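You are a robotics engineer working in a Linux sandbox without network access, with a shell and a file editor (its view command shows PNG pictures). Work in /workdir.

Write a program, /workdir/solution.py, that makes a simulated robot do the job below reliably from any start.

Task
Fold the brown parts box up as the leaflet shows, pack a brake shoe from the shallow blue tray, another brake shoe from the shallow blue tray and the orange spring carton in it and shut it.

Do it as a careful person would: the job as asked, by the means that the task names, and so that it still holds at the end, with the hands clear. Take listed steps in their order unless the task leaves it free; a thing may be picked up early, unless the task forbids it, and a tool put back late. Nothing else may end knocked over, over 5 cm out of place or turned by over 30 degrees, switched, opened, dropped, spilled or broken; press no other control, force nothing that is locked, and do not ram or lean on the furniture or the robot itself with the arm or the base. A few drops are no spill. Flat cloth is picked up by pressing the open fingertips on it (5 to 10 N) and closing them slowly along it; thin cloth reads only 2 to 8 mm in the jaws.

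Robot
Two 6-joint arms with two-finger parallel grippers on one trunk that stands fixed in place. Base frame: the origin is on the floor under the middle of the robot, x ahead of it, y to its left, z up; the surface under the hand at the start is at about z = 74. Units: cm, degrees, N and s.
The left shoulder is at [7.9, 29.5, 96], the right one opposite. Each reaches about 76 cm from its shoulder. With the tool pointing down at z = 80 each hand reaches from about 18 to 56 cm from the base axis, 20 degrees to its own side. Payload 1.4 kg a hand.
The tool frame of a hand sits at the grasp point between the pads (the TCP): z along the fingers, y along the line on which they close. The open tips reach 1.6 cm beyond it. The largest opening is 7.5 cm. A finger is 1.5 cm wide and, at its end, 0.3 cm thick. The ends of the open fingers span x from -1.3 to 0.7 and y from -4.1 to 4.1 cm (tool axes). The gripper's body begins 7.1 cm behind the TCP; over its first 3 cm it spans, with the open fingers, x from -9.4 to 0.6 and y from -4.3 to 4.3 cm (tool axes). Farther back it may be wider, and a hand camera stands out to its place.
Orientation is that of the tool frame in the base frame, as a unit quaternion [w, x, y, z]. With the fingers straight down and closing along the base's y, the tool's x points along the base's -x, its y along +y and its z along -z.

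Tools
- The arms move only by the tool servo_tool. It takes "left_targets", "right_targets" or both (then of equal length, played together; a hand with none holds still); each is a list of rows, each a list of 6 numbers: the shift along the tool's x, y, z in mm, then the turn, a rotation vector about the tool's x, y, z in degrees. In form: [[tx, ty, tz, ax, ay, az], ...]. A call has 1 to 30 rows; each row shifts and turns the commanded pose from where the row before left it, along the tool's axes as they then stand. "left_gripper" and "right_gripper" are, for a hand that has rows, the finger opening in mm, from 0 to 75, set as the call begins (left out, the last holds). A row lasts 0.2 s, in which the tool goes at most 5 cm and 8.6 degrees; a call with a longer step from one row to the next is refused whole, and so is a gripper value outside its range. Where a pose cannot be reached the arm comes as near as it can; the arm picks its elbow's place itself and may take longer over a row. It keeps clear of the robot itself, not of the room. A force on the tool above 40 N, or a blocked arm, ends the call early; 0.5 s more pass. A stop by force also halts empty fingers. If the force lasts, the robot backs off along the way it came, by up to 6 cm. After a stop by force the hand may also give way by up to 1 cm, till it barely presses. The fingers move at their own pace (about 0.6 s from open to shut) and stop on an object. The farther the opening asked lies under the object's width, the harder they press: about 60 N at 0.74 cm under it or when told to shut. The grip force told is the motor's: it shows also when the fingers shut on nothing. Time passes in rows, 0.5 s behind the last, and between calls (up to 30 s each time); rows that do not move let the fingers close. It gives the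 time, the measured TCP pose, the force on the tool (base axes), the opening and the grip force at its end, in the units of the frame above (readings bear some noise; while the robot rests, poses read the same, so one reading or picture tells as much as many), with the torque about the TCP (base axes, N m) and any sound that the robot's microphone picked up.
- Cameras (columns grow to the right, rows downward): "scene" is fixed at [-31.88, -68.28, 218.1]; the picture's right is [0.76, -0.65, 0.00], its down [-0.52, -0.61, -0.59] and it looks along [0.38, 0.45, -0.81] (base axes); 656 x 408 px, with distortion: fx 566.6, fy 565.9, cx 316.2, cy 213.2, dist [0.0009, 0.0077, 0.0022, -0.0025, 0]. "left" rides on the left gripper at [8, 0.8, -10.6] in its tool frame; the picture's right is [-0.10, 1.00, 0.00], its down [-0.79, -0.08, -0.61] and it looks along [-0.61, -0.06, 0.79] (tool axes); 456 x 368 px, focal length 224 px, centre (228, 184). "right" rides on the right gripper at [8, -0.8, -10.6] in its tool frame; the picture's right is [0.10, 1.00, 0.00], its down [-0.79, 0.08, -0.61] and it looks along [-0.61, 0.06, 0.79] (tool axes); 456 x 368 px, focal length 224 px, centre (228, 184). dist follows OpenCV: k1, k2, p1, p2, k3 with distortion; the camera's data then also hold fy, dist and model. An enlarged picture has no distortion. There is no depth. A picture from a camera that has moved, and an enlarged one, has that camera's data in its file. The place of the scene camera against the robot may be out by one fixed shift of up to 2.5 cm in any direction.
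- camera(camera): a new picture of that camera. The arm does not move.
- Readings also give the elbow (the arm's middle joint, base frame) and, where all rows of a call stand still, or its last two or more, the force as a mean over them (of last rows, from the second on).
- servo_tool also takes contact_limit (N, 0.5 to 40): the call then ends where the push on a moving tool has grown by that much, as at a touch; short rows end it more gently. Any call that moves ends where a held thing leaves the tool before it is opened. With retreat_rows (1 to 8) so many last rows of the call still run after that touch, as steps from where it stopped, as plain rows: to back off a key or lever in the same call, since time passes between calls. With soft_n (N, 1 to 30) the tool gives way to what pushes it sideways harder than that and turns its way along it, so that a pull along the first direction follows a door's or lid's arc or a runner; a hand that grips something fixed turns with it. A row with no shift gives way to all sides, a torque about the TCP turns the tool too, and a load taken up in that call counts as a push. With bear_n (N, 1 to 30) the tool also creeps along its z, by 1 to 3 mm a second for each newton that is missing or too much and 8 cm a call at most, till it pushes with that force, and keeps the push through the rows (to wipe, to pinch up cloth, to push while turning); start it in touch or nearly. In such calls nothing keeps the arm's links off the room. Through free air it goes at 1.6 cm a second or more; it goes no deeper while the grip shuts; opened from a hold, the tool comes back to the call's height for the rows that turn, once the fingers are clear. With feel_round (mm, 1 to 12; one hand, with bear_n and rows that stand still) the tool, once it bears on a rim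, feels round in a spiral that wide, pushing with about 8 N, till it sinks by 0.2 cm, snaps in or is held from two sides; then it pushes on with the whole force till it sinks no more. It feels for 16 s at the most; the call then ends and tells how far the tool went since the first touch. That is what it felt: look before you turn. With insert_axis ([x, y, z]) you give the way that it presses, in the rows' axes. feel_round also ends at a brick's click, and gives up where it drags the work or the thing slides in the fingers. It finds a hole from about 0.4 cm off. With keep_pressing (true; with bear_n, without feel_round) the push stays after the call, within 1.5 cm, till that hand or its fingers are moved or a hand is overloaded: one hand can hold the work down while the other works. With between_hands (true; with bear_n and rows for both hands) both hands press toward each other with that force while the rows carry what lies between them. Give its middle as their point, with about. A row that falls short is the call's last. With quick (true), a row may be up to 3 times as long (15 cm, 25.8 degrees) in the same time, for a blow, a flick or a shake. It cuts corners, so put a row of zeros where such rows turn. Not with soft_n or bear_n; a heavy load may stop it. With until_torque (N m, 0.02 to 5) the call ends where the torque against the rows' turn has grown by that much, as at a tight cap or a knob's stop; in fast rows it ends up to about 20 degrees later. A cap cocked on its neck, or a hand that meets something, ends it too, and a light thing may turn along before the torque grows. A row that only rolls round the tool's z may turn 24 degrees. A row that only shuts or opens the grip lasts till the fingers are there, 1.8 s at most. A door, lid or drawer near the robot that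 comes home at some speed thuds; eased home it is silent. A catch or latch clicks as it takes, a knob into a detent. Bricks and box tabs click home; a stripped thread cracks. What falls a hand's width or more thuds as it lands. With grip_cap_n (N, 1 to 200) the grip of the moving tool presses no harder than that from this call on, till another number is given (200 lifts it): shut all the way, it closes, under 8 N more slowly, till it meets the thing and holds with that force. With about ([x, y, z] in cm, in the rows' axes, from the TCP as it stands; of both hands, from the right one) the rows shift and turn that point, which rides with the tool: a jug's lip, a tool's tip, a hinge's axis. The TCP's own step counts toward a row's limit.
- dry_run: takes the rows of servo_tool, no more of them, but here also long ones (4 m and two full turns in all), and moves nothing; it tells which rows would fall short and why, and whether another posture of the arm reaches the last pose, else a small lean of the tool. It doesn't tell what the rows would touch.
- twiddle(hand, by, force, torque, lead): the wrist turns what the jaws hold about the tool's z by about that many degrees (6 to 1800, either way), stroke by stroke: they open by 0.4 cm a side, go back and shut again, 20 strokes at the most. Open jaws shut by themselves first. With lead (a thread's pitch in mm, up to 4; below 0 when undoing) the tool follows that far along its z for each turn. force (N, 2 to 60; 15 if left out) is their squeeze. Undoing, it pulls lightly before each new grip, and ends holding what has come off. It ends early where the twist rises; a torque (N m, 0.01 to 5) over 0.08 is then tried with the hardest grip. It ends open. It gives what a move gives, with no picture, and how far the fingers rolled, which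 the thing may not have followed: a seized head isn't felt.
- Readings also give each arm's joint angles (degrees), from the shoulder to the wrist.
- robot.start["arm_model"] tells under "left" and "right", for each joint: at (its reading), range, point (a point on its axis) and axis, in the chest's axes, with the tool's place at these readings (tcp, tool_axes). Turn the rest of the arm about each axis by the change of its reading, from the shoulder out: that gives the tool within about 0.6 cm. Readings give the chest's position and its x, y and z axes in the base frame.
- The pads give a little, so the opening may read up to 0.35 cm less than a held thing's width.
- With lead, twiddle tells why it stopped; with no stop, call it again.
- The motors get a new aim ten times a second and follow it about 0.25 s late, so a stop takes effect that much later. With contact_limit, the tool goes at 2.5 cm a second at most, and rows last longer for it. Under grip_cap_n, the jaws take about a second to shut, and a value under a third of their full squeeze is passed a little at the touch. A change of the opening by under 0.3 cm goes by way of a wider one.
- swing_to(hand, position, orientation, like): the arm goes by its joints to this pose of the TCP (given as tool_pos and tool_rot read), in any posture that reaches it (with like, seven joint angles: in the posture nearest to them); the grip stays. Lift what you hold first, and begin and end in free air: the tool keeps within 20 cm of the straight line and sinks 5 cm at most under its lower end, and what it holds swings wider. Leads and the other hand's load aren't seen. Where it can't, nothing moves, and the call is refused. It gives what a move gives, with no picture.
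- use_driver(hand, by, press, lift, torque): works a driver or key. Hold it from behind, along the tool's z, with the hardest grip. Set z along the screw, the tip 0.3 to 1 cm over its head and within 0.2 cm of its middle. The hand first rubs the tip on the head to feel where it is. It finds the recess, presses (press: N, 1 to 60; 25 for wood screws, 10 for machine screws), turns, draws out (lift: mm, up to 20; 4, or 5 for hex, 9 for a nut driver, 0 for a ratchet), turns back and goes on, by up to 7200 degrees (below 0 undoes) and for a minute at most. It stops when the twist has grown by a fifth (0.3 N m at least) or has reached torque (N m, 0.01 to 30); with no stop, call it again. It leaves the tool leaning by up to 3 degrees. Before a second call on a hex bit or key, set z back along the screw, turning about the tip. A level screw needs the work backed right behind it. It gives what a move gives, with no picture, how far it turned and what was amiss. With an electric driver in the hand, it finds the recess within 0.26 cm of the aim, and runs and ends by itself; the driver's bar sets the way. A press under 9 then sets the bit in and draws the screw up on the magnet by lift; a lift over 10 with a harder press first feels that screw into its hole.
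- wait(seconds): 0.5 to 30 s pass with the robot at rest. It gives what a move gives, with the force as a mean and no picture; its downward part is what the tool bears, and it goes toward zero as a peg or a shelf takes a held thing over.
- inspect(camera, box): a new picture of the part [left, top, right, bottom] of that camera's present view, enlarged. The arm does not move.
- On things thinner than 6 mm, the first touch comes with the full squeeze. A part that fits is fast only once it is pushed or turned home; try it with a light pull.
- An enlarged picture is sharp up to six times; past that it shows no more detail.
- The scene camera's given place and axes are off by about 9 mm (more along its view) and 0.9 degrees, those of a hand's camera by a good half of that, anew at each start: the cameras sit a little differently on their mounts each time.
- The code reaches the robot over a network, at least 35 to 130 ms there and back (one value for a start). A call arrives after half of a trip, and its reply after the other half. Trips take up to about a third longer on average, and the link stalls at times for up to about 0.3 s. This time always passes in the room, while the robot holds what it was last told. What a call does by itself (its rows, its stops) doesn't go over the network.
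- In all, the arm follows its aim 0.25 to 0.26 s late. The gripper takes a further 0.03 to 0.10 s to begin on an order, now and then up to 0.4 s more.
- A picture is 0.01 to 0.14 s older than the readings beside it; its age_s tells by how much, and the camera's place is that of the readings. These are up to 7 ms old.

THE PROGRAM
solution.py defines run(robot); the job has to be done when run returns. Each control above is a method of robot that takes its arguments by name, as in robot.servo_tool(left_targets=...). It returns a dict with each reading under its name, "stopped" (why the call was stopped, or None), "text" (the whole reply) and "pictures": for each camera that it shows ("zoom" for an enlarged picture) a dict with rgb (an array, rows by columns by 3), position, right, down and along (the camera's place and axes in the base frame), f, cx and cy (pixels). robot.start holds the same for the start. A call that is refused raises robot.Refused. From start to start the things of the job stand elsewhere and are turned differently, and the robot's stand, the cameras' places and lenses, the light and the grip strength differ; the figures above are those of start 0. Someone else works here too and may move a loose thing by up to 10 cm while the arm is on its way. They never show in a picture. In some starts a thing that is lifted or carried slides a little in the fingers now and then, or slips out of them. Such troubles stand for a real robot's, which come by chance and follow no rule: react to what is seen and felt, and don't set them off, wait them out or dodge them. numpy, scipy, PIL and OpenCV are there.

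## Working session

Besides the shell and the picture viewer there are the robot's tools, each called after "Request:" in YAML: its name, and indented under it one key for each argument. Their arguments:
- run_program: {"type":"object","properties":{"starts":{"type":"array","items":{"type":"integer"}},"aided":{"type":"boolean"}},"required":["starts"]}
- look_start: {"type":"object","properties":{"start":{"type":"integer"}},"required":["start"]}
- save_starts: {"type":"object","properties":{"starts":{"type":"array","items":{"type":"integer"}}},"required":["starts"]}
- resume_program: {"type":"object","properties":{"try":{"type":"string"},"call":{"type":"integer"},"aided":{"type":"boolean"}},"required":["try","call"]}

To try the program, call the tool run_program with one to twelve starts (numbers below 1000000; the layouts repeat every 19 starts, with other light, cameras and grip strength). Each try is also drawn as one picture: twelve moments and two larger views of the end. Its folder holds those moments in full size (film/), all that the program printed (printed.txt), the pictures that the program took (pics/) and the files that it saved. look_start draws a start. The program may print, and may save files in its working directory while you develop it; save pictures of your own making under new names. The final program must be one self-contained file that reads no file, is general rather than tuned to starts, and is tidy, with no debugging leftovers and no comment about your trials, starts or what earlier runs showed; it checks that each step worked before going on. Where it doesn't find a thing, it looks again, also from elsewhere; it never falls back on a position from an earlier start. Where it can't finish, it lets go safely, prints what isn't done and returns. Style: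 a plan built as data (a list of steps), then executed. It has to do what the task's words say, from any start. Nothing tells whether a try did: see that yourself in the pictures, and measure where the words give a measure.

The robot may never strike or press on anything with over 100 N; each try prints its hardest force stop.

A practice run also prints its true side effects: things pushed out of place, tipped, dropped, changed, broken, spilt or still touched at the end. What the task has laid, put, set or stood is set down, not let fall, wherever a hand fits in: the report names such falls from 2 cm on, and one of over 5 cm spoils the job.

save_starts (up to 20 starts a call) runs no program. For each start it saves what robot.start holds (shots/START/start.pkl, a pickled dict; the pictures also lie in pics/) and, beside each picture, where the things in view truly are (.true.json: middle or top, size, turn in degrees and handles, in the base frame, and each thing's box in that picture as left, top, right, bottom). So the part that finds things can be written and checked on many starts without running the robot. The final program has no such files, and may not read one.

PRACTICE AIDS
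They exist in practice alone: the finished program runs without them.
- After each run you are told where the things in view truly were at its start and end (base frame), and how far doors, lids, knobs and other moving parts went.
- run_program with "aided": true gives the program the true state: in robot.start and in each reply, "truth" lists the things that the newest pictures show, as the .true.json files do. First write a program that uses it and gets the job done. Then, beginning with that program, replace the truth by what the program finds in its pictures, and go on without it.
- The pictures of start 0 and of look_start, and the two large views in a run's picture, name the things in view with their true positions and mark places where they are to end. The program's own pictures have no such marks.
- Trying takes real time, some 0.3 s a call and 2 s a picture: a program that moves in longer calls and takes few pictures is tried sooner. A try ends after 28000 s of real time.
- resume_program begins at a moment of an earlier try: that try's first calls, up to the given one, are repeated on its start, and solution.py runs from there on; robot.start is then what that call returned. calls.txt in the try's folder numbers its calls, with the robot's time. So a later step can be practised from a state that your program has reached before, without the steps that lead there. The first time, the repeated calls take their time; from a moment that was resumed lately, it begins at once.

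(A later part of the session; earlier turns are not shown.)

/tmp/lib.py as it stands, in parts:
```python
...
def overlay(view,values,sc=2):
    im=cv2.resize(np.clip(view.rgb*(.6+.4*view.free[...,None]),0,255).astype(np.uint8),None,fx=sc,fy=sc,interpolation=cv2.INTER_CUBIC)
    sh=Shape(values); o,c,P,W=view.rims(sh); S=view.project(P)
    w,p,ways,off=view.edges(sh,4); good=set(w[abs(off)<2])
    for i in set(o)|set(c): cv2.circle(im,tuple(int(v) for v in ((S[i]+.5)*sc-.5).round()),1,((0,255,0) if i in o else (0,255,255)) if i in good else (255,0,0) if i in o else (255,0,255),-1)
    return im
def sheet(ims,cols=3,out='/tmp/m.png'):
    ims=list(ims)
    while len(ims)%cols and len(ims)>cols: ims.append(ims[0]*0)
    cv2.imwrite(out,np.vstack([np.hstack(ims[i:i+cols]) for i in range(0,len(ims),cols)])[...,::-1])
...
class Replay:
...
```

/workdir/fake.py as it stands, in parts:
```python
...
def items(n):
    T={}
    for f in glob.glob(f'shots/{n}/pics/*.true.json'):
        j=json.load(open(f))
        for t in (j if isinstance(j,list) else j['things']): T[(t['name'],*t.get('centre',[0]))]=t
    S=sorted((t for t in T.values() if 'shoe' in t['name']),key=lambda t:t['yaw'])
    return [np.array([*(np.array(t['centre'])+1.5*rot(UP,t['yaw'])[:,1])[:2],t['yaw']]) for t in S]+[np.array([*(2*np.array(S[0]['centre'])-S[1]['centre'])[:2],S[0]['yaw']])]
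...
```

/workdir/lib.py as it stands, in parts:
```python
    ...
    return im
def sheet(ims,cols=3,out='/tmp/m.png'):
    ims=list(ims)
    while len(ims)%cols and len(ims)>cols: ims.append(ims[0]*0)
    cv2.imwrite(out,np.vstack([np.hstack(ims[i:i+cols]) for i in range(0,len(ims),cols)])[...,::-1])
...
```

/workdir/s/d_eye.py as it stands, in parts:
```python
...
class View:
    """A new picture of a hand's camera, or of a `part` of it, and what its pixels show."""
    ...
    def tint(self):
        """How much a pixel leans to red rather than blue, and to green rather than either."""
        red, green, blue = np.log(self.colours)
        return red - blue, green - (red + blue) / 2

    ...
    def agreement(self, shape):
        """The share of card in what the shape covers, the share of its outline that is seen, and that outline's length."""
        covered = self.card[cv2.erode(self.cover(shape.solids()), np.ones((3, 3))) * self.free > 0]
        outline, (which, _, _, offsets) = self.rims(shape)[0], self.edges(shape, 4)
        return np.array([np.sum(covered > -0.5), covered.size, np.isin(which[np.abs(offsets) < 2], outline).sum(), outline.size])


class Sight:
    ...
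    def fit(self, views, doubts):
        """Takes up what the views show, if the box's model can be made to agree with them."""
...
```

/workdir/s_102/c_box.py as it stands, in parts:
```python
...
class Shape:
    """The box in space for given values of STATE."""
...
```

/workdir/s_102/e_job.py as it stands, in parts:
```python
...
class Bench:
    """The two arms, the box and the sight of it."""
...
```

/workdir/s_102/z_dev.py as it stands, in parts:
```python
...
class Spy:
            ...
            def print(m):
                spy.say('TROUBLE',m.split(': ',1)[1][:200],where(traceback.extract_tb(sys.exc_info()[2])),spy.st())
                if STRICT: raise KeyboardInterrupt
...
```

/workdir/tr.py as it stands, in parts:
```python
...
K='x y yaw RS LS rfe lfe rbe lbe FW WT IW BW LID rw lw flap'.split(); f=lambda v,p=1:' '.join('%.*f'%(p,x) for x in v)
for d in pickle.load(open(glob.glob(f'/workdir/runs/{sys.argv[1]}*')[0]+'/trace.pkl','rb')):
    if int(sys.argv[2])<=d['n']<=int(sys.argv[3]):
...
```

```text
truly, at the end (base frame, cm): brown parts box middle [35.2, 13.8, 74.1], turned -3.0 degrees; brown parts box inside top [35.2, 14.0, 74.3], turned -3.0 degrees; brown parts box back wall middle [35.8, 23.0, 76.7], turned to 87.7 degrees (shut 90.0, open 0.0); brown parts box lid middle [35.3, 14.5, 78.9], turned to 94.5 degrees (shut 90.0, open 0.0); shallow blue tray middle [35.7, -13.4, 74.5], turned -84.0 degrees; brown parts box left lid wing middle [26.0, 14.8, 76.9], turned to 89.4 degrees (shut 90.0, open 0.0); brown parts box right side middle [44.9, 13.2, 76.7], turned to 89.6 degrees (shut 90.0, open 0.0); brown parts box left side middle [25.6, 14.3, 76.7], turned to 89.6 degrees (shut 90.0, open 0.0); brown parts box wall top middle [34.7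, 4.9, 79.3], turned to 81.3 degrees (shut 90.0, open 0.0); box leaflet middle [62.1, 29.8, 87.3], turned -90.0 degrees; brown parts box front wall middle [34.7, 4.6, 76.7], turned to 89.5 degrees (shut 90.0, open 0.0); brown parts box inner wall middle [34.7, 5.3, 76.8], turned to 97.8 degrees (shut 90.0, open 0.0); brown parts box left front ear middle [28.0, 5.3, 76.7], turned to 89.6 degrees (shut 90.0, open 0.0); green t-shirt middle [30.6, -48.3, 79.3], its own corners (two of the hem, then the upper outer ends) [[37.1, -47.4, 74.6], [35.9, -44.8, 74.5], [39.2, -48.5, 74.5], [32.7, -37.6, 79.8]], the middle of its top edge [27.3, -44.6, 84.7], 11% lying open; large white tub middle [43.5, -49.0, 78.2], turned -90.0 degrees; red t-shirt middle [54.4, -48.4, 79.3], its own corners (two of the hem, then the upper outer ends) [[53.4, -41.9, 74.6], [50.8, -43.1, 74.5], [54.5, -39.8, 74.5], [43.7, -46.3, 79.8]], the middle of its top edge [50.7, -51.7, 84.7], 11% lying open
truly, parts that move: brown parts box right side turns from 90 (shut) to 0 (open) degrees: 0 at the start, 0 to 152.8 on the way, 89.6 at the end; brown parts box front wall turns from 90 (shut) to 0 (open) degrees: -0 at the start, -1.3 to 90.6 on the way, 89.5 at the end; brown parts box right front ear turns from 90 (shut) to 0 (open) degrees: -0 at the start, -46.9 to 145.2 on the way, 89.6 at the end; brown parts box wall top turns from 90 (shut) to 0 (open) degrees: -0 at the start, -0.5 to 82.2 on the way, 81.3 at the end; brown parts box back wall turns from 90 (shut) to 0 (open) degrees: -0 at the start, -0.3 to 90.5 on the way, 87.7 at the end; brown parts box inner wall turns from 90 (shut) to 0 (open) degrees: -0 at the start, -0 to 125 on the way, 97.8 at the end; brown parts box right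 back ear turns from 90 (shut) to 0 (open) degrees: 0 at the start, -47.3 to 147.6 on the way, 89.5 at the end; brown parts box left side turns from 90 (shut) to 0 (open) degrees: 0 at the start, 0 to 149.7 on the way, 89.6 at the end
fold up the right side: the left arm was halted: stopped in row 6 (left hand): the force on the tool passed its limit at 40 N (the readings are from after the stop); the commanded pose is now the measured one
fold up the right side: the left arm was halted: stopped in row 6 (left hand): the force on the tool passed its limit at 40 N (the readings are from after the stop); the commanded pose is now the measured one
fold up the right side: the left arm was halted: stopped in row 5 (left hand): the force on the tool passed its limit at 40 N (the readings are from after the stop); the commanded pose is now the measured one
The box is folded, packed and shut.

start 124: the program ran to its end; ended at 1265 s after 632 calls; force stops 0; side effects: none; picture: runs/102_start124/film.png
truly, at the start (base frame, cm): brown parts box middle [30.0, 10.1, 74.1], turned 13.0 degrees; brake shoe middle [37.7, -29.0, 75.4], turned -97.0 degrees; brown parts box inside top [30.0, 10.3, 74.3], turned 13.0 degrees; brake shoe middle [47.2, -29.5, 75.4], turned -90.0 degrees; orange spring carton middle [28.2, -28.5, 75.4], turned -97.0 degrees; brown parts box front wall middle [32.6, -1.4, 74.1], turned to -0.0 degrees (shut 90.0, open 0.0); brown parts box left side middle [18.1, 7.4, 74.1], turned to 0.0 degrees (shut 90.0, open 0.0); brown parts box wall top middle [33.3, -4.2, 74.1], turned to -0.0 degrees (shut 90.0, open 0.0); brown parts box left front ear middle [20.7, -4.1, 74.1], turned to -0.0 degrees (shut 90.0, open 0.0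); shallow blue tray middle [37.7, -29.0, 74.5], turned -93.0 degrees; brown parts box inner wall middle [33.9, -6.9, 74.1], turned to -0.0 degrees (shut 90.0, open 0.0); brown parts box back wall middle [27.4, 21.5, 74.1], turned to -0.0 degrees (shut 90.0, open 0.0); brown parts box right side middle [41.9, 12.8, 74.1], turned to 0.0 degrees (shut 90.0, open 0.0); brown parts box left back ear middle [15.5, 18.8, 74.1], turned to 0.0 degrees (shut 90.0, open 0.0); brown parts box right front ear middle [44.5, 1.3, 74.1], turned to -0.0 degrees (shut 90.0, open 0.0); brown parts box right back ear middle [39.3, 24.2, 74.1], turned to 0.0 degrees (shut 90.0, open 0.0)
truly, at the end (base frame, cm): brown parts box middle [35.4, 13.8, 74.1], turned -3.0 degrees; brown parts box inside top [35.4, 13.9, 74.3], turned -3.0 degrees; brown parts box back wall middle [35.9, 23.0, 76.7], turned to 87.7 degrees (shut 90.0, open 0.0); brown parts box lid middle [35.5, 14.5, 78.9], turned to 94.5 degrees (shut 90.0, open 0.0); brown parts box right lid wing middle [44.6, 13.7, 76.9], turned to 90.1 degrees (shut 90.0, open 0.0); brown parts box left side middle [25.8, 14.3, 76.7], turned to 89.6 degrees (shut 90.0, open 0.0); brown parts box right side middle [45.1, 13.3, 76.7], turned to 89.6 degrees (shut 90.0, open 0.0); brown parts box wall top middle [35.0, 4.9, 79.3], turned to 81.5 degrees (shut 90.0, open 0.0); brown parts box front wall middle [34.9, 4.6, 76.7], turned to 89.5 degrees (shut 90.0, open 0.0); shallow blue tray middle [37.7, -29.0, 74.5], turned -93.0 degrees; brown parts box inner wall middle [35.0, 5.3, 76.8], turned to 97.6 degrees (shut 90.0, open 0.0); brown parts box left front ear middle [28.2, 5.3, 76.7], turned to 89.6 degrees (shut 90.0, open 0.0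); box leaflet middle [66.7, 5.4, 87.3], turned -71.0 degrees
truly, parts that move: brown parts box front wall turns from 90 (shut) to 0 (open) degrees: -0 at the start, -0.7 to 90.6 on the way, 89.5 at the end; brown parts box left side turns from 90 (shut) to 0 (open) degrees: 0 at the start, 0 to 150.2 on the way, 89.6 at the end; brown parts box wall top turns from 90 (shut) to 0 (open) degrees: -0 at the start, -0.9 to 82.3 on the way, 81.5 at the end; brown parts box left front ear turns from 90 (shut) to 0 (open) degrees: -0 at the start, -36.7 to 133.5 on the way, 89.6 at the end; brown parts box inner wall turns from 90 (shut) to 0 (open) degrees: -0 at the start, -0 to 124.8 on the way, 97.6 at the end; brown parts box back wall turns from 90 (shut) to 0 (open) degrees: -0 at the start, -1.5 to 90.5 on the way, 87.7 at the end; brown parts box right side turns from 90 (shut) to 0 (open) degrees: 0 at the start, 0 to 153.1 on the way, 89.6 at the end; brown parts box left back ear turns from 90 (shut) to 0 (open) degrees: 0 at the start, -37.1 to 148.2 on the way, 89.7 at the end
The box is folded, packed and shut.
```

```bash
cd /workdir; cat s/g_pack.py; ls runs/102_start121/pics | grep png | tail -24 | tr '\n' ' '
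```

```text
# ---------------------------------------------------------------- packing

class Part:
    """A kind of thing to pack. Its pose is x, y and yaw of where it is gripped; the jaws close along its own y."""
    CELL, FLOOR, HEIGHT = 0.2, 0.4, 2.0

    def __init__(self):
        points = np.argwhere(self.drawn(self.outline))[:, ::-1] - 45
        points = points[~(points % 2).any(axis=1)] * self.CELL
        self.body = np.vstack([self.outline, points])
        self.jaws = np.array([(x, side * (self.width / 2 + 0.5)) for x in (-1.3, 0, 1.3) for side in (1, -1)])

    @staticmethod
    def placed(points, pose):
        return points @ rot(UP, pose[2])[:2, :2].T + pose[:2]

    def drawn(self, outline):
        return cv2.fillPoly(np.zeros((91, 91), np.float32), [np.int32((outline / self.CELL + 45) * 16)], 1, shift=4)

    def likeness(self, marks, yaw, foot):
        """How well each third of the part stands out from what is around it, if its foot shows `foot` from its top."""
        layers = [self.drawn(self.placed(self.outline, (*foot * share, yaw))) for share in np.linspace(0, 1, 5)]
        whole = np.max(layers, axis=0)
        inside, around = whole if self.marked_sides else layers[0], cv2.dilate(whole, np.ones((9, 9))) - whole
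        thirds = np.digitize((np.indices(whole.shape).T - 45) @ (cos(yaw), sin(yaw)) * self.CELL, (-2.2, 2.2))
        stencils = [inside * third / inside[third].sum() - around * third / around[third].sum()
                    for third in (thirds == index for index in range(3))]
        scores = [cv2.matchTemplate(marks, stencil, cv2.TM_CCORR) for stencil in stencils]
        return (np.mean(scores, axis=0) + np.min(scores, axis=0)) / 2

    def locate(self, view, middle, radius, taken, by_tray=False):
        """The pose of the best match within `radius` of `middle` and off the points `taken`, or None."""
        pose, yaws = np.array([*middle[:2], 0.0]), np.arange(0, 360, 12)
        for _ in range(3):
            steps = np.arange(-radius - 9, radius + 9.1, self.CELL)
            grid = np.stack(np.meshgrid(pose[0] + steps, pose[1] + steps, TABLE + self.FLOOR + self.HEIGHT), -1)[:, :, 0]
            *colours, free = [sample(picture, view.project(grid)) for picture in (*view.colours, view.free)]
            marks = np.float32(self.marks(np.maximum(colours, 1), free > 0.99))
            if by_tray:
                blue = cv2.erode(np.float32(colours[2] > 1.35 * colours[0]) * free, np.ones((5, 5)))
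                marks *= cv2.dilate(blue, np.ones((121, 121)))
            for point in taken:
                cv2.circle(marks, np.int32((point - grid[0, 0, :2]) / self.CELL).tolist(), 2, 0, -1)
            foot = (view.position[:2] - pose[:2]) * self.HEIGHT / (view.position[2] - TABLE)
            score, (column, row), yaw = max(cv2.minMaxLoc(self.likeness(marks, yaw, foot))[1::2] + (yaw,) for yaw in yaws)
            pose = np.array([*grid[row + 45, column + 45, :2], yaw])
            radius, yaws = 2, yaw + np.arange(-12, 13, 2)
        return pose if score > self.least else None


class Shoe(Part):
    """A half ring of light metal, gripped across the middle of its arc."""
    name, width, squeeze, sway, gap, least, marked_sides = 'brake shoe', 1.9, 40, 24, 0.8, 0.6, False
    outline = np.array([(4.7 * cos(angle), 4.8 * sin(angle) - 4.0) for angle in range(0, 181, 6)]
                       + [(3.1 * cos(angle), 3.1 * sin(angle) - 4.0) for angle in range(180, -1, -6)])

    @staticmethod
    def marks(colours, free):
        light, tint = np.log(colours.min(axis=0)), np.abs(np.log(colours[0] / colours[2]))
        around = cv2.morphologyEx(np.where(free, light, 9), cv2.MORPH_OPEN, np.ones((13, 13)))
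        return np.clip((light - around - 0.1) / 0.25, 0, 1) * np.clip((0.45 - tint) / 0.15, 0, 1) * free


class Carton(Part):
    """An orange block with a white band."""
    name, width, squeeze, sway, gap, least, marked_sides = 'spring carton', 4.0, 20, 12, 1.4, 0.45, True
    outline = np.array([(3.75, 2), (-3.75, 2), (-3.75, -2), (3.75, -2)])

    @staticmethod
    def marks(colours, free):
        red, green, blue = colours
        hue = (green - blue) / np.maximum(red - blue, 1)
        orange = np.clip((0.19 - np.abs(hue - 0.29)) / 0.05, 0, 1) * np.clip((0.92 - blue / red) / 0.06, 0, 1) * free
        brightest = cv2.dilate(cv2.erode(orange * red, np.ones((3, 3))), np.ones((21, 21)))
        return np.maximum(orange, (colours.min(axis=0) > 0.72 * brightest) & (brightest > 90) & free)


class Pack(Step):
    """The right hand finds a part, picks it up and sets it down in a free place in the box."""
    LOOKOUTS = [(30, -17, -0.2), (36, -15, 0.1), (46, -12, 0.45), (30, -3, -0.2), (36, -3, 0.1), (32, -31, 0)]  # x, y, lean
    HANDY = (42, -20)  # the middle of the hand's reach
    PITCHES = range(0, 33, 4)
    ROOM = np.array([(-8.3, -5.8), (8.3, 7.5)])  # the floor that is used
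    LIMITS = np.array([(-8.9, -7.7), (8.9, 9.2)])  # the floor that the lid's wings and flap leave free
    astray = None  # where the part was last felt or seen, if it did not get to its slot

    def act(self):
        for _ in range(5):
            pose = self.find()
            pick, pitch, slot = self.plan(pose)
            self.astray = pick.point
            if self.pick_up(pick, pose) and self.bring(pick, pitch, slot) and self.check(pitch, slot):
                return

    def packed(self):
        return np.vstack([np.zeros((0, 2)), *self.bench.packed])

    def taken(self):
        return self.part.placed(self.packed(), self.box.values)

    def find(self):
        """Looks from one place after another: where the part has strayed to, if it has, and then by the tray."""
        lookouts = [Aim(np.array([x, y, TABLE + 19]), axes_from(lean * X - UP, -X)) for x, y, lean in self.LOOKOUTS]
        searches = [(aim, aim.point - 4 * aim.axes[:, 0], 22, True) for aim in 2 * lookouts]
        if self.astray is not None:
            lookouts = sorted(lookouts + [self.over((0, -2), 11, 24)], key=lambda aim: np.linalg.norm((aim.point - self.astray)[:2]))
            searches = [(aim, self.astray, 12, False) for aim in lookouts[:3]] + searches
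        for aim, middle, radius, by_tray in searches:
            self.right.travel(aim, grip=7.5)
            pose = self.approach(self.part.locate(View(self.right), middle, radius, self.taken(), by_tray))
            if pose is not None:
                return pose
        raise Trouble(f'no {self.part.name} is to be seen')

    def approach(self, pose):
        """Goes over a part and looks again, till it lies in reach and has stayed where it was; gives its pose, or None."""
        for _ in range(6):
            if pose is None:
                break
            planned = self.plan(pose)
            if planned:
                self.right.travel(planned[0].shifted(6 * UP), grip=7.5)
            else:
                pose = self.slide_into_reach(pose)
            before, pose = pose, self.part.locate(View(self.right), pose, 3, self.taken())
            if planned and pose is not None and np.linalg.norm((pose - before)[:2]) < 1.5 and self.plan(pose):
                return pose
        return None

    def slide_into_reach(self, pose):
        """Slides a part sideways under the shut fingertips; gives the pose that it should then have."""
        arm, across = self.right, rot(UP, pose[2]) @ Y
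        way = 9 * across * np.sign(across[:2] @ (self.HANDY - pose[:2]))
        for sway, pitch, flip in itertools.product(sorted(range(-44, 45, 4), key=abs), (0, 12), (0, 180)):
            top = self.aim(pose + (0, 0, flip), self.part.FLOOR + self.part.HEIGHT, pitch, sway)
            if arm.room(top, top.shifted(3 * UP), top.shifted(way)) > 3:
                arm.travel(top.shifted(1.2 * UP), height=6, grip=0)
                arm.move(top.pushing(-3 * UP), pace=0.25)
                arm.move(top.shifted(way).pushing(way / 6 - 3 * UP), pace=0.8)
                arm.move(top.shifted(way + 2 * UP), top.shifted(way + 6 * UP))
                arm.move(grip=7.5, rest=2)
                return pose + way
        raise Trouble(f'the {self.part.name} lies out of reach')

    @staticmethod
    def aim(pose, height, pitch, sway=0):
        """The jaws astride a part, with the hand leaning by `pitch` along it and by `sway` across it."""
        axes = rot(UP, pose[2]) @ rot(X, sway) @ axes_from((-sin(pitch), 0, -cos(pitch)), X)
        return Aim(np.array([*pose[:2], TABLE + height + 0.75 * sin(pitch)]) + axes[:, 2] * (0.6, 0.6, 0), axes)

    def over(self, spot, height, pitch):
        return self.aim((*self.box.place((*spot[:2], 0))[:2], self.box['yaw'] - 90), height, pitch)

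    def free_slot(self, yaw):
        """The place in the box that keeps a gap to what is packed and leaves the most room for the rest."""
        part, packed = self.part, self.packed()

        def merit(slot):
            body = part.placed(part.body, slot)
            if np.any(body < self.ROOM[0]) or np.any(body > self.ROOM[1]) or abs(slot[0]) + part.width / 2 > 7.2:
                return -np.inf
            gap = tree.query(np.vstack([body, part.placed(part.jaws, slot)]))[0].min()
            return 50 * min(gap, part.gap) + (body[:, 0].mean() - slot[0]) * slot[0] - 0.25 * slot[1]

        tree = spatial.KDTree(packed)
        return max(itertools.product(np.arange(-6.2, 6.3, 0.2), np.arange(-2.5, 3.6, 0.5), [yaw]), key=merit)

    def plan(self, pose):
        """The grasp that brings the part to its slot most nearly level, the hand's pitch there and the slot; or None."""
        part, choices = self.part, []
        for flip in (0, 180):
            slot = self.free_slot(flip - 90)
            least = next((pitch for pitch in self.PITCHES if self.right.room(*[self.over(slot, up, pitch) for up in (0, 7.5)]) > 5), 36)
            choices += [(abs(sway) + max(least - pitch, 0) + pitch / 5, flip, pitch, sway, max(least, pitch), slot)
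                        for sway in range(-part.sway, part.sway + 1, 4) for pitch in self.PITCHES]
        for _, flip, pitch, sway, last_pitch, slot in sorted(choices):
            pick = self.aim(pose + (0, 0, flip), part.FLOOR + 0.3 + (part.width / 2 - 0.6) * abs(sin(sway)), pitch, sway)
            if self.right.room(pick, pick.shifted(6 * UP), grip=part.width + 2.8) > 3:
                self.droop = 4 * sin(last_pitch - pitch)
                return pick, last_pitch, slot
        return None

    def holding(self):
        return abs(self.right.opening - self.part.width) < 0.9

    def pick_up(self, pick, pose):
        arm, part = self.right, self.part
        arm.move(grip=part.width + 2.8)
        arm.travel(pick.shifted(3 * UP), height=0)
        arm.move(pick.shifted(0.8 * UP), pace=1)
        arm.move(pick, pace=0.25, rest=1)
        arm.move(grip=0, cap=part.squeeze, rest=3)
        if not self.holding():
            arm.move(grip=part.width + 2.8)
            arm.move(pick.shifted(6 * UP))
            return False
        solid = [(*point, TABLE + up) for point in part.placed(part.outline, pose) for up in (0, part.FLOOR + part.HEIGHT)]
        arm.load = [(solid - pick.about(ZERO)) @ pick.axes]
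        return True

    def set_down(self, aim):
        arm = self.right
        arm.move(aim.shifted(1.2 * UP), pace=1.2)
        arm.move(aim.shifted(-0.2 * UP).pushing(-2 * UP), pace=0.2, rest=1)
        if not self.holding():
            raise Trouble(f'the {self.part.name} is not in the jaws')
        arm.load = []
        arm.move(grip=arm.opening + 0.9, rest=1)
        arm.move(aim.shifted(0.5 * UP), aim.shifted(2.5 * UP), pace=0.6)
        arm.move(aim.shifted(7 * UP))

    def bring(self, pick, pitch, slot):
        """Carries the part low over the table, over the front wall and down into the box; False if it slips out."""
        arm = self.right
        try:
            if np.abs(self.box.local(pick.point)[:2]).max() > 18:
                arm.travel(self.over((slot[0], -17), 4, pitch), height=4)
            arm.travel(self.over((slot[0], -13), 7.5, pitch), height=7.5)
            self.bench.look(arm)
            arm.move(self.over(slot, 7.5, pitch))
            self.set_down(self.over(slot, CARD + 0.3 + self.droop, pitch))
        except Trouble:
            self.astray = arm.present().point
            if not self.holding():
                return False
            if arm.load:
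                self.astray = pick.point
                arm.travel(pick.shifted(2 * UP), height=7.5)
                self.set_down(pick)
            raise
        finally:
            arm.load = []
        return True

    def check(self, pitch, slot):
        """Looks where the part has come to lie in the box; False if it is in the lid's way."""
        part, packed, others = self.part, self.bench.packed, self.taken()
        packed.append(part.placed(part.body, slot))
        self.finished = True
        self.right.move(self.over((slot[0], slot[1] - 1), 9, pitch), grip=7.5, rest=1)
        self.bench.look(self.right)
        pose = part.locate(View(self.right), self.box.place((*slot[:2], 0)), 3, others)
        if pose is not None:
            self.astray = np.array([*pose[:2], TABLE])
            packed[-1] = part.placed(part.body, (*self.box.local(self.astray)[:2], pose[2] - self.box['yaw']))
            if np.any(packed[-1] < self.LIMITS[0]) or np.any(packed[-1] > self.LIMITS[1]):
                packed.pop()
                self.finished = False
        return self.finished
517_right.png 519_left.png 520_right.png 526_right.png 544_left.png 545_right.png 547_right.png 549_right.png 558_right.png 573_left.png 574_right.png 576_right.png 578_right.png 587_right.png 602_left.png 603_right.png 605_right.png 607_right.png 615_right.png 631_left.png 632_right.png 634_right.png 636_right.png 644_right.png 
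```

View /workdir/runs/102_start123/film.png

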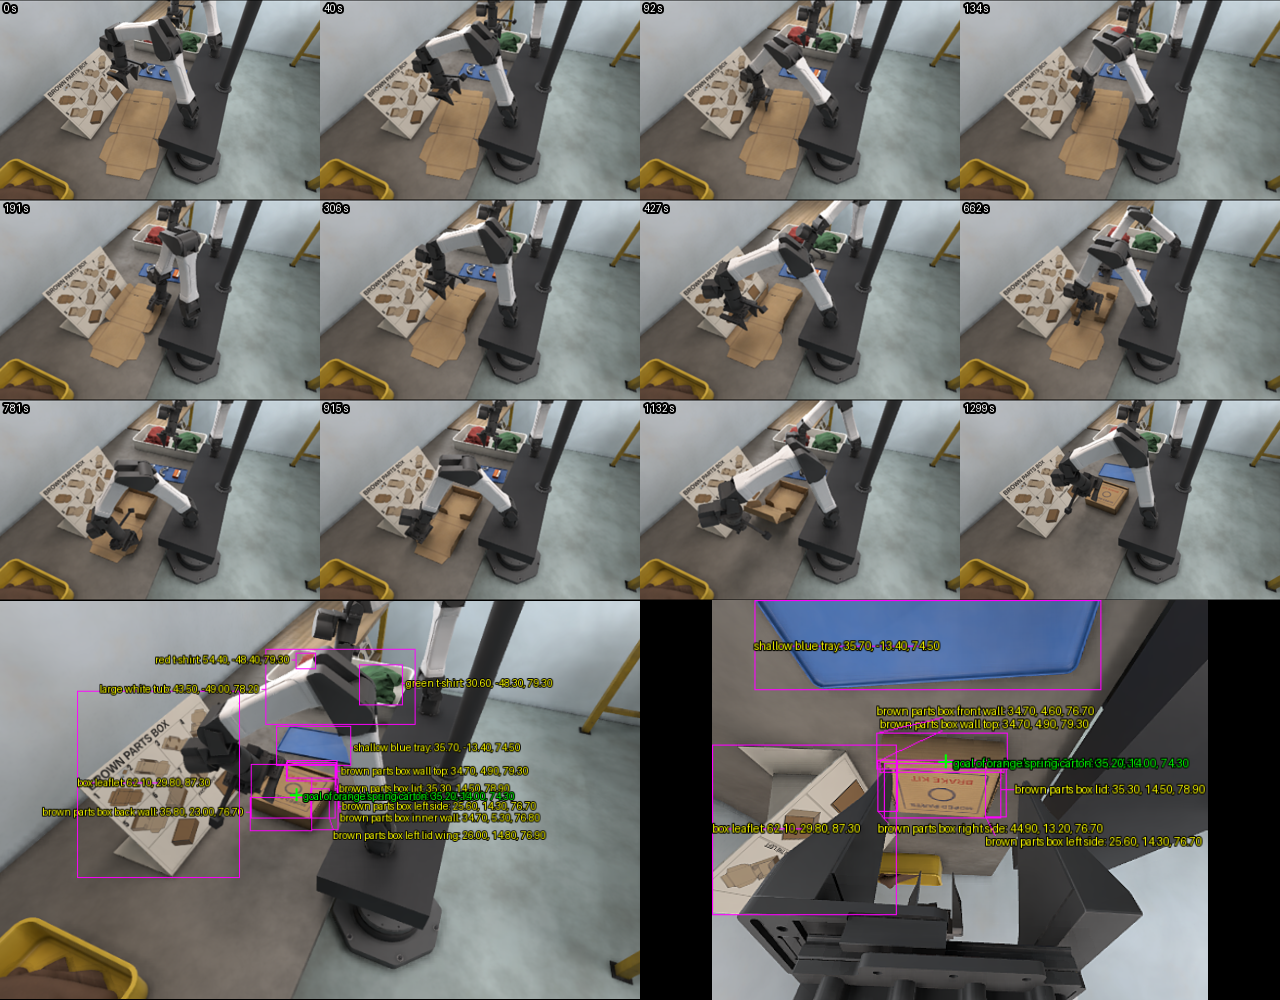

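```bash
cd /workdir && grep -n swing_to runs/102_start123/calls.txt | tr '\n' ';'; echo; python3 - <<'EOF'
import glob,json,cv2,numpy as np
print(json.load(open(glob.glob('runs/102_start123/pics/003_left.json')[0])).keys())
print([f.split('/')[-1][:-4] for f in sorted(glob.glob('runs/102_start123/pics/[012]*left.png'))])
EOF
sed -n 125,215p runs/102_start123/calls.txt | awk '{printf "%s:%s:%s ",$1,$2,substr($4,1,3)}'
```

```text
152:152 272.3 s swing_to;154:154 274.3 s swing_to;156:156 276.3 s swing_to;169:169 295.6 s swing_to;171:171 297.6 s swing_to;173:173 299.6 s swing_to;186:186 319.1 s swing_to;188:188 321.1 s swing_to;190:190 323.1 s swing_to;457:457 892.3 s swing_to;555:555 1066.9 s swing_to;
125:222.8:wai 126:225.4:ser 127:226.8:ser 128:229.0:ser 129:230.6:ser 130:230.7:cam 131:230.8:cam 132:232.5:ser 133:234.3:ser 134:235.9:ser 135:237.3:ser 136:242.2:ser 137:250.8:wai 138:255.1:ser 139:256.5:ser 140:258.5:ser 141:260.1:ser 142:260.2:cam 143:260.3:cam 144:263.9:ser 145:264.0:cam 146:264.1:cam 147:265.7:ser 148:267.1:ser 149:269.1:ser 150:270.2:ser 151:271.4:ser 152:272.3:swi 153:273.5:ser 154:274.3:swi 155:275.5:ser 156:276.3:swi 157:277.9:ser 158:282.6:ser 159:282.6:cam 160:282.8:cam 161:287.6:ser 162:287.7:cam 163:287.8:cam 164:289.5:ser 165:290.9:ser 166:292.6:ser 167:293.6:ser 168:294.8:ser 169:295.6:swi 170:296.8:ser 171:297.6:swi 172:298.9:ser 173:299.6:swi 174:301.3:ser 175:305.9:ser 176:306.0:cam 177:306.1:cam 178:311.0:ser 179:311.1:cam 180:311.2:cam 181:312.9:ser 182:314.3:ser 183:315.9:ser 184:317.1:ser 185:318.3:ser 186:319.1:swi 187:320.3:ser 188:321.1:swi 189:322.3:ser 190:323.1:swi 191:324.7:ser 192:329.3:ser 193:329.4:cam 194:329.5:cam 195:334.6:ser 196:334.7:cam 197:334.8:cam 198:336.6:ser 199:338.1:ser 200:339.9:ser 201:341.5:ser 202:342.7:ser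 203:344.3:ser 204:347.7:ser 205:351.3:wai 206:353.1:ser 207:354.9:ser 208:356.3:ser 209:358.1:ser 210:358.2:cam 211:358.3:cam 212:359.8:ser 213:361.6:ser 214:365.8:ser 215:367.2:ser Traceback (most recent call last):
  File "<stdin>", line 2, in <module>
IndexError: list index out of range
```

```bash
cd /workdir && cat > pv.py <<'EOF'
#!/usr/bin/env python3
"""pv.py TRY cols name...: sheet of pics"""
import sys,glob,cv2,numpy as np
d=glob.glob(f'/workdir/runs/{sys.argv[1]}*')[0]; c=int(sys.argv[2]); w=1200//c
I=[cv2.putText(cv2.resize(cv2.imread(sorted(glob.glob(f'{d}/pics/{n}*.png'))[0]),(w,w*368//456),interpolation=cv2.INTER_AREA),n,(5,20),0,.6,(0,255,255),2) for n in sys.argv[3:]]
while len(I)%c: I.append(I[0]*0)
cv2.imwrite('/tmp/m.png',np.vstack([np.hstack(I[i:i+c]) for i in range(0,len(I),c)]))
EOF
chmod +x pv.py; ./pv.py 102_start121 3 545 549 558 587 615 644
```

```text
(no output)
```

View /tmp/m.png

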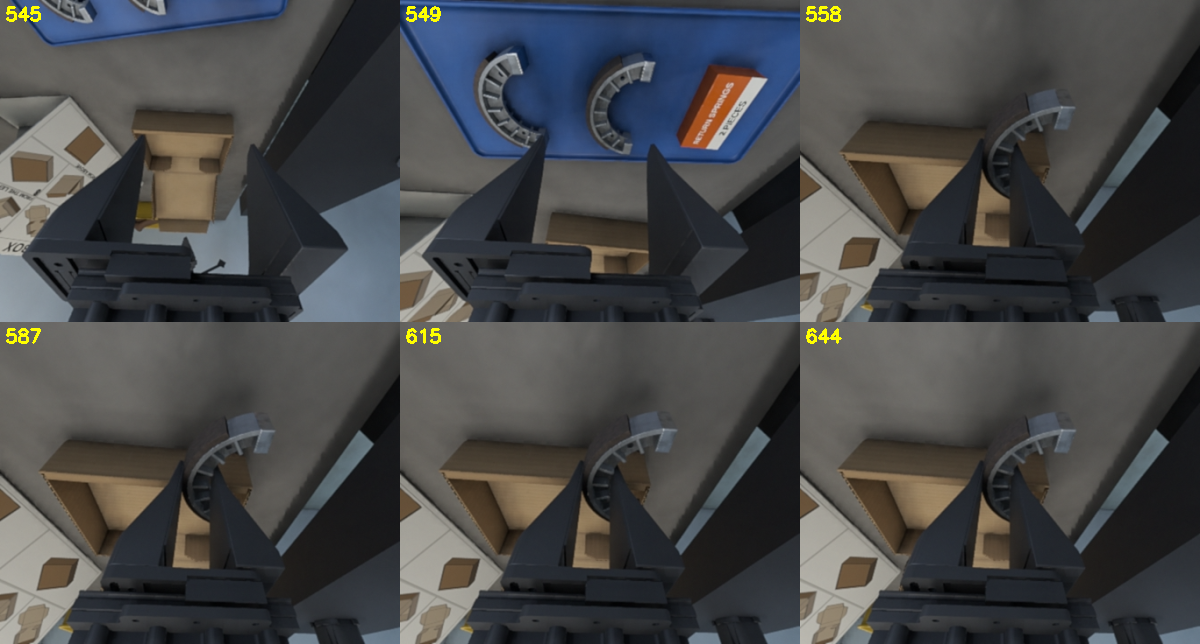

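```bash
cd /workdir && cat runs/102_start121/pics/558_right.json; echo; ls runs/102_start121/pics | grep "right.png\|zoom.png" | head -40 | tr '\n' ' '; cat > /tmp/v5.py <<'EOF'
exec(open('/tmp/lib.py').read())
def pic(t,n,b,opening):
    f=glob.glob(f'/workdir/runs/{t}/pics/{n}_*.png')[0]; j=json.load(open(f[:-3]+'json')); c=f.split('_')[-1][:-4]; a=getattr(b,c); a.opening=opening
    b.robot.r=dict(pictures={c:dict({k:np.array(v) for k,v in j.items()},rgb=cv2.imread(f)[...,::-1])}); return View(a)
b=Bench(Replay()); b.box.values[:]=[34.4,14.7,-2,89.5,89.5,89.5,89.5,86,86,89.5,84,96,37,1,90,90,51]
V=pic('102_start121',545,b,7.5); print(b.sight.fit([V],np.array([1,1,2]+[0]*14)),b.right.balance); ims=[overlay(V,b.box.values,1),np.dstack([np.uint8(127+127*V.card)]*3)]
for n in (558,587):
    V=pic('102_start121',n,b,2); print(V.agreement(Shape(b.box.values))); ims+=[overlay(V,b.box.values,1),np.dstack([np.uint8(127+127*V.card)]*3)]
    for p in ((160,150),(220,85),(230,105),(200,150),(60,100)): print(p,V.rgb[p],V.tint[0][p],V.tint[1][p])
sheet(ims,2)
EOF
python3 /tmp/v5.py
```

```text
{"position": [29.13, -8.15, 92.45], "right": [-0.9996, -0.0159, 0.0223], "down": [0.006, 0.6677, 0.7444], "along": [-0.0267, 0.7443, -0.6674], "f": 224.3, "cx": 228.0, "cy": 184.0, "age_s": 0.037}
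000_right.png 009_zoom.png 043_right.png 061_right.png 079_right.png 090_right.png 093_right.png 096_right.png 113_right.png 130_right.png 145_right.png 159_right.png 162_right.png 178_right.png 192_right.png 206_right.png 210_zoom.png 212_right.png 214_right.png 216_right.png 218_right.png 220_right.png 223_right.png 225_right.png 227_right.png 231_right.png 247_right.png 299_right.png 313_right.png 323_right.png 327_right.png 366_right.png 370_right.png 379_right.png 383_right.png 398_right.png 412_right.png 426_right.png 429_right.png 444_right.png True [1.02 1.   0.96]
[12689 14650    20   134]
(160, 150) [63.29 54.96 44.02] 0.40540576 0.04723978
(220, 85) [76.33 59.11 40.98] 0.6556754 0.060743332
(230, 105) [71.34 54.62 37.28] 0.6800585 0.062280178
(200, 150) [144.73 123.13  91.41] 0.5070958 0.07539034
(60, 100) [99.8  98.42 95.08] 0.10305309 0.018976212
[13182 15231    26   135]
(160, 150) [69.28 60.82 49.06] 0.38916516 0.04940176
(220, 85) [82.   64.17 44.78] 0.6409669 0.06290531
(230, 105) [76.33 59.25 40.37] 0.6700287 0.0700655
(200, 150) [152.86 129.97  96.68] 0.5060811 0.07424402
(60, 100) [106.38 104.48  99.7 ] 0.11914492 0.022948742
```

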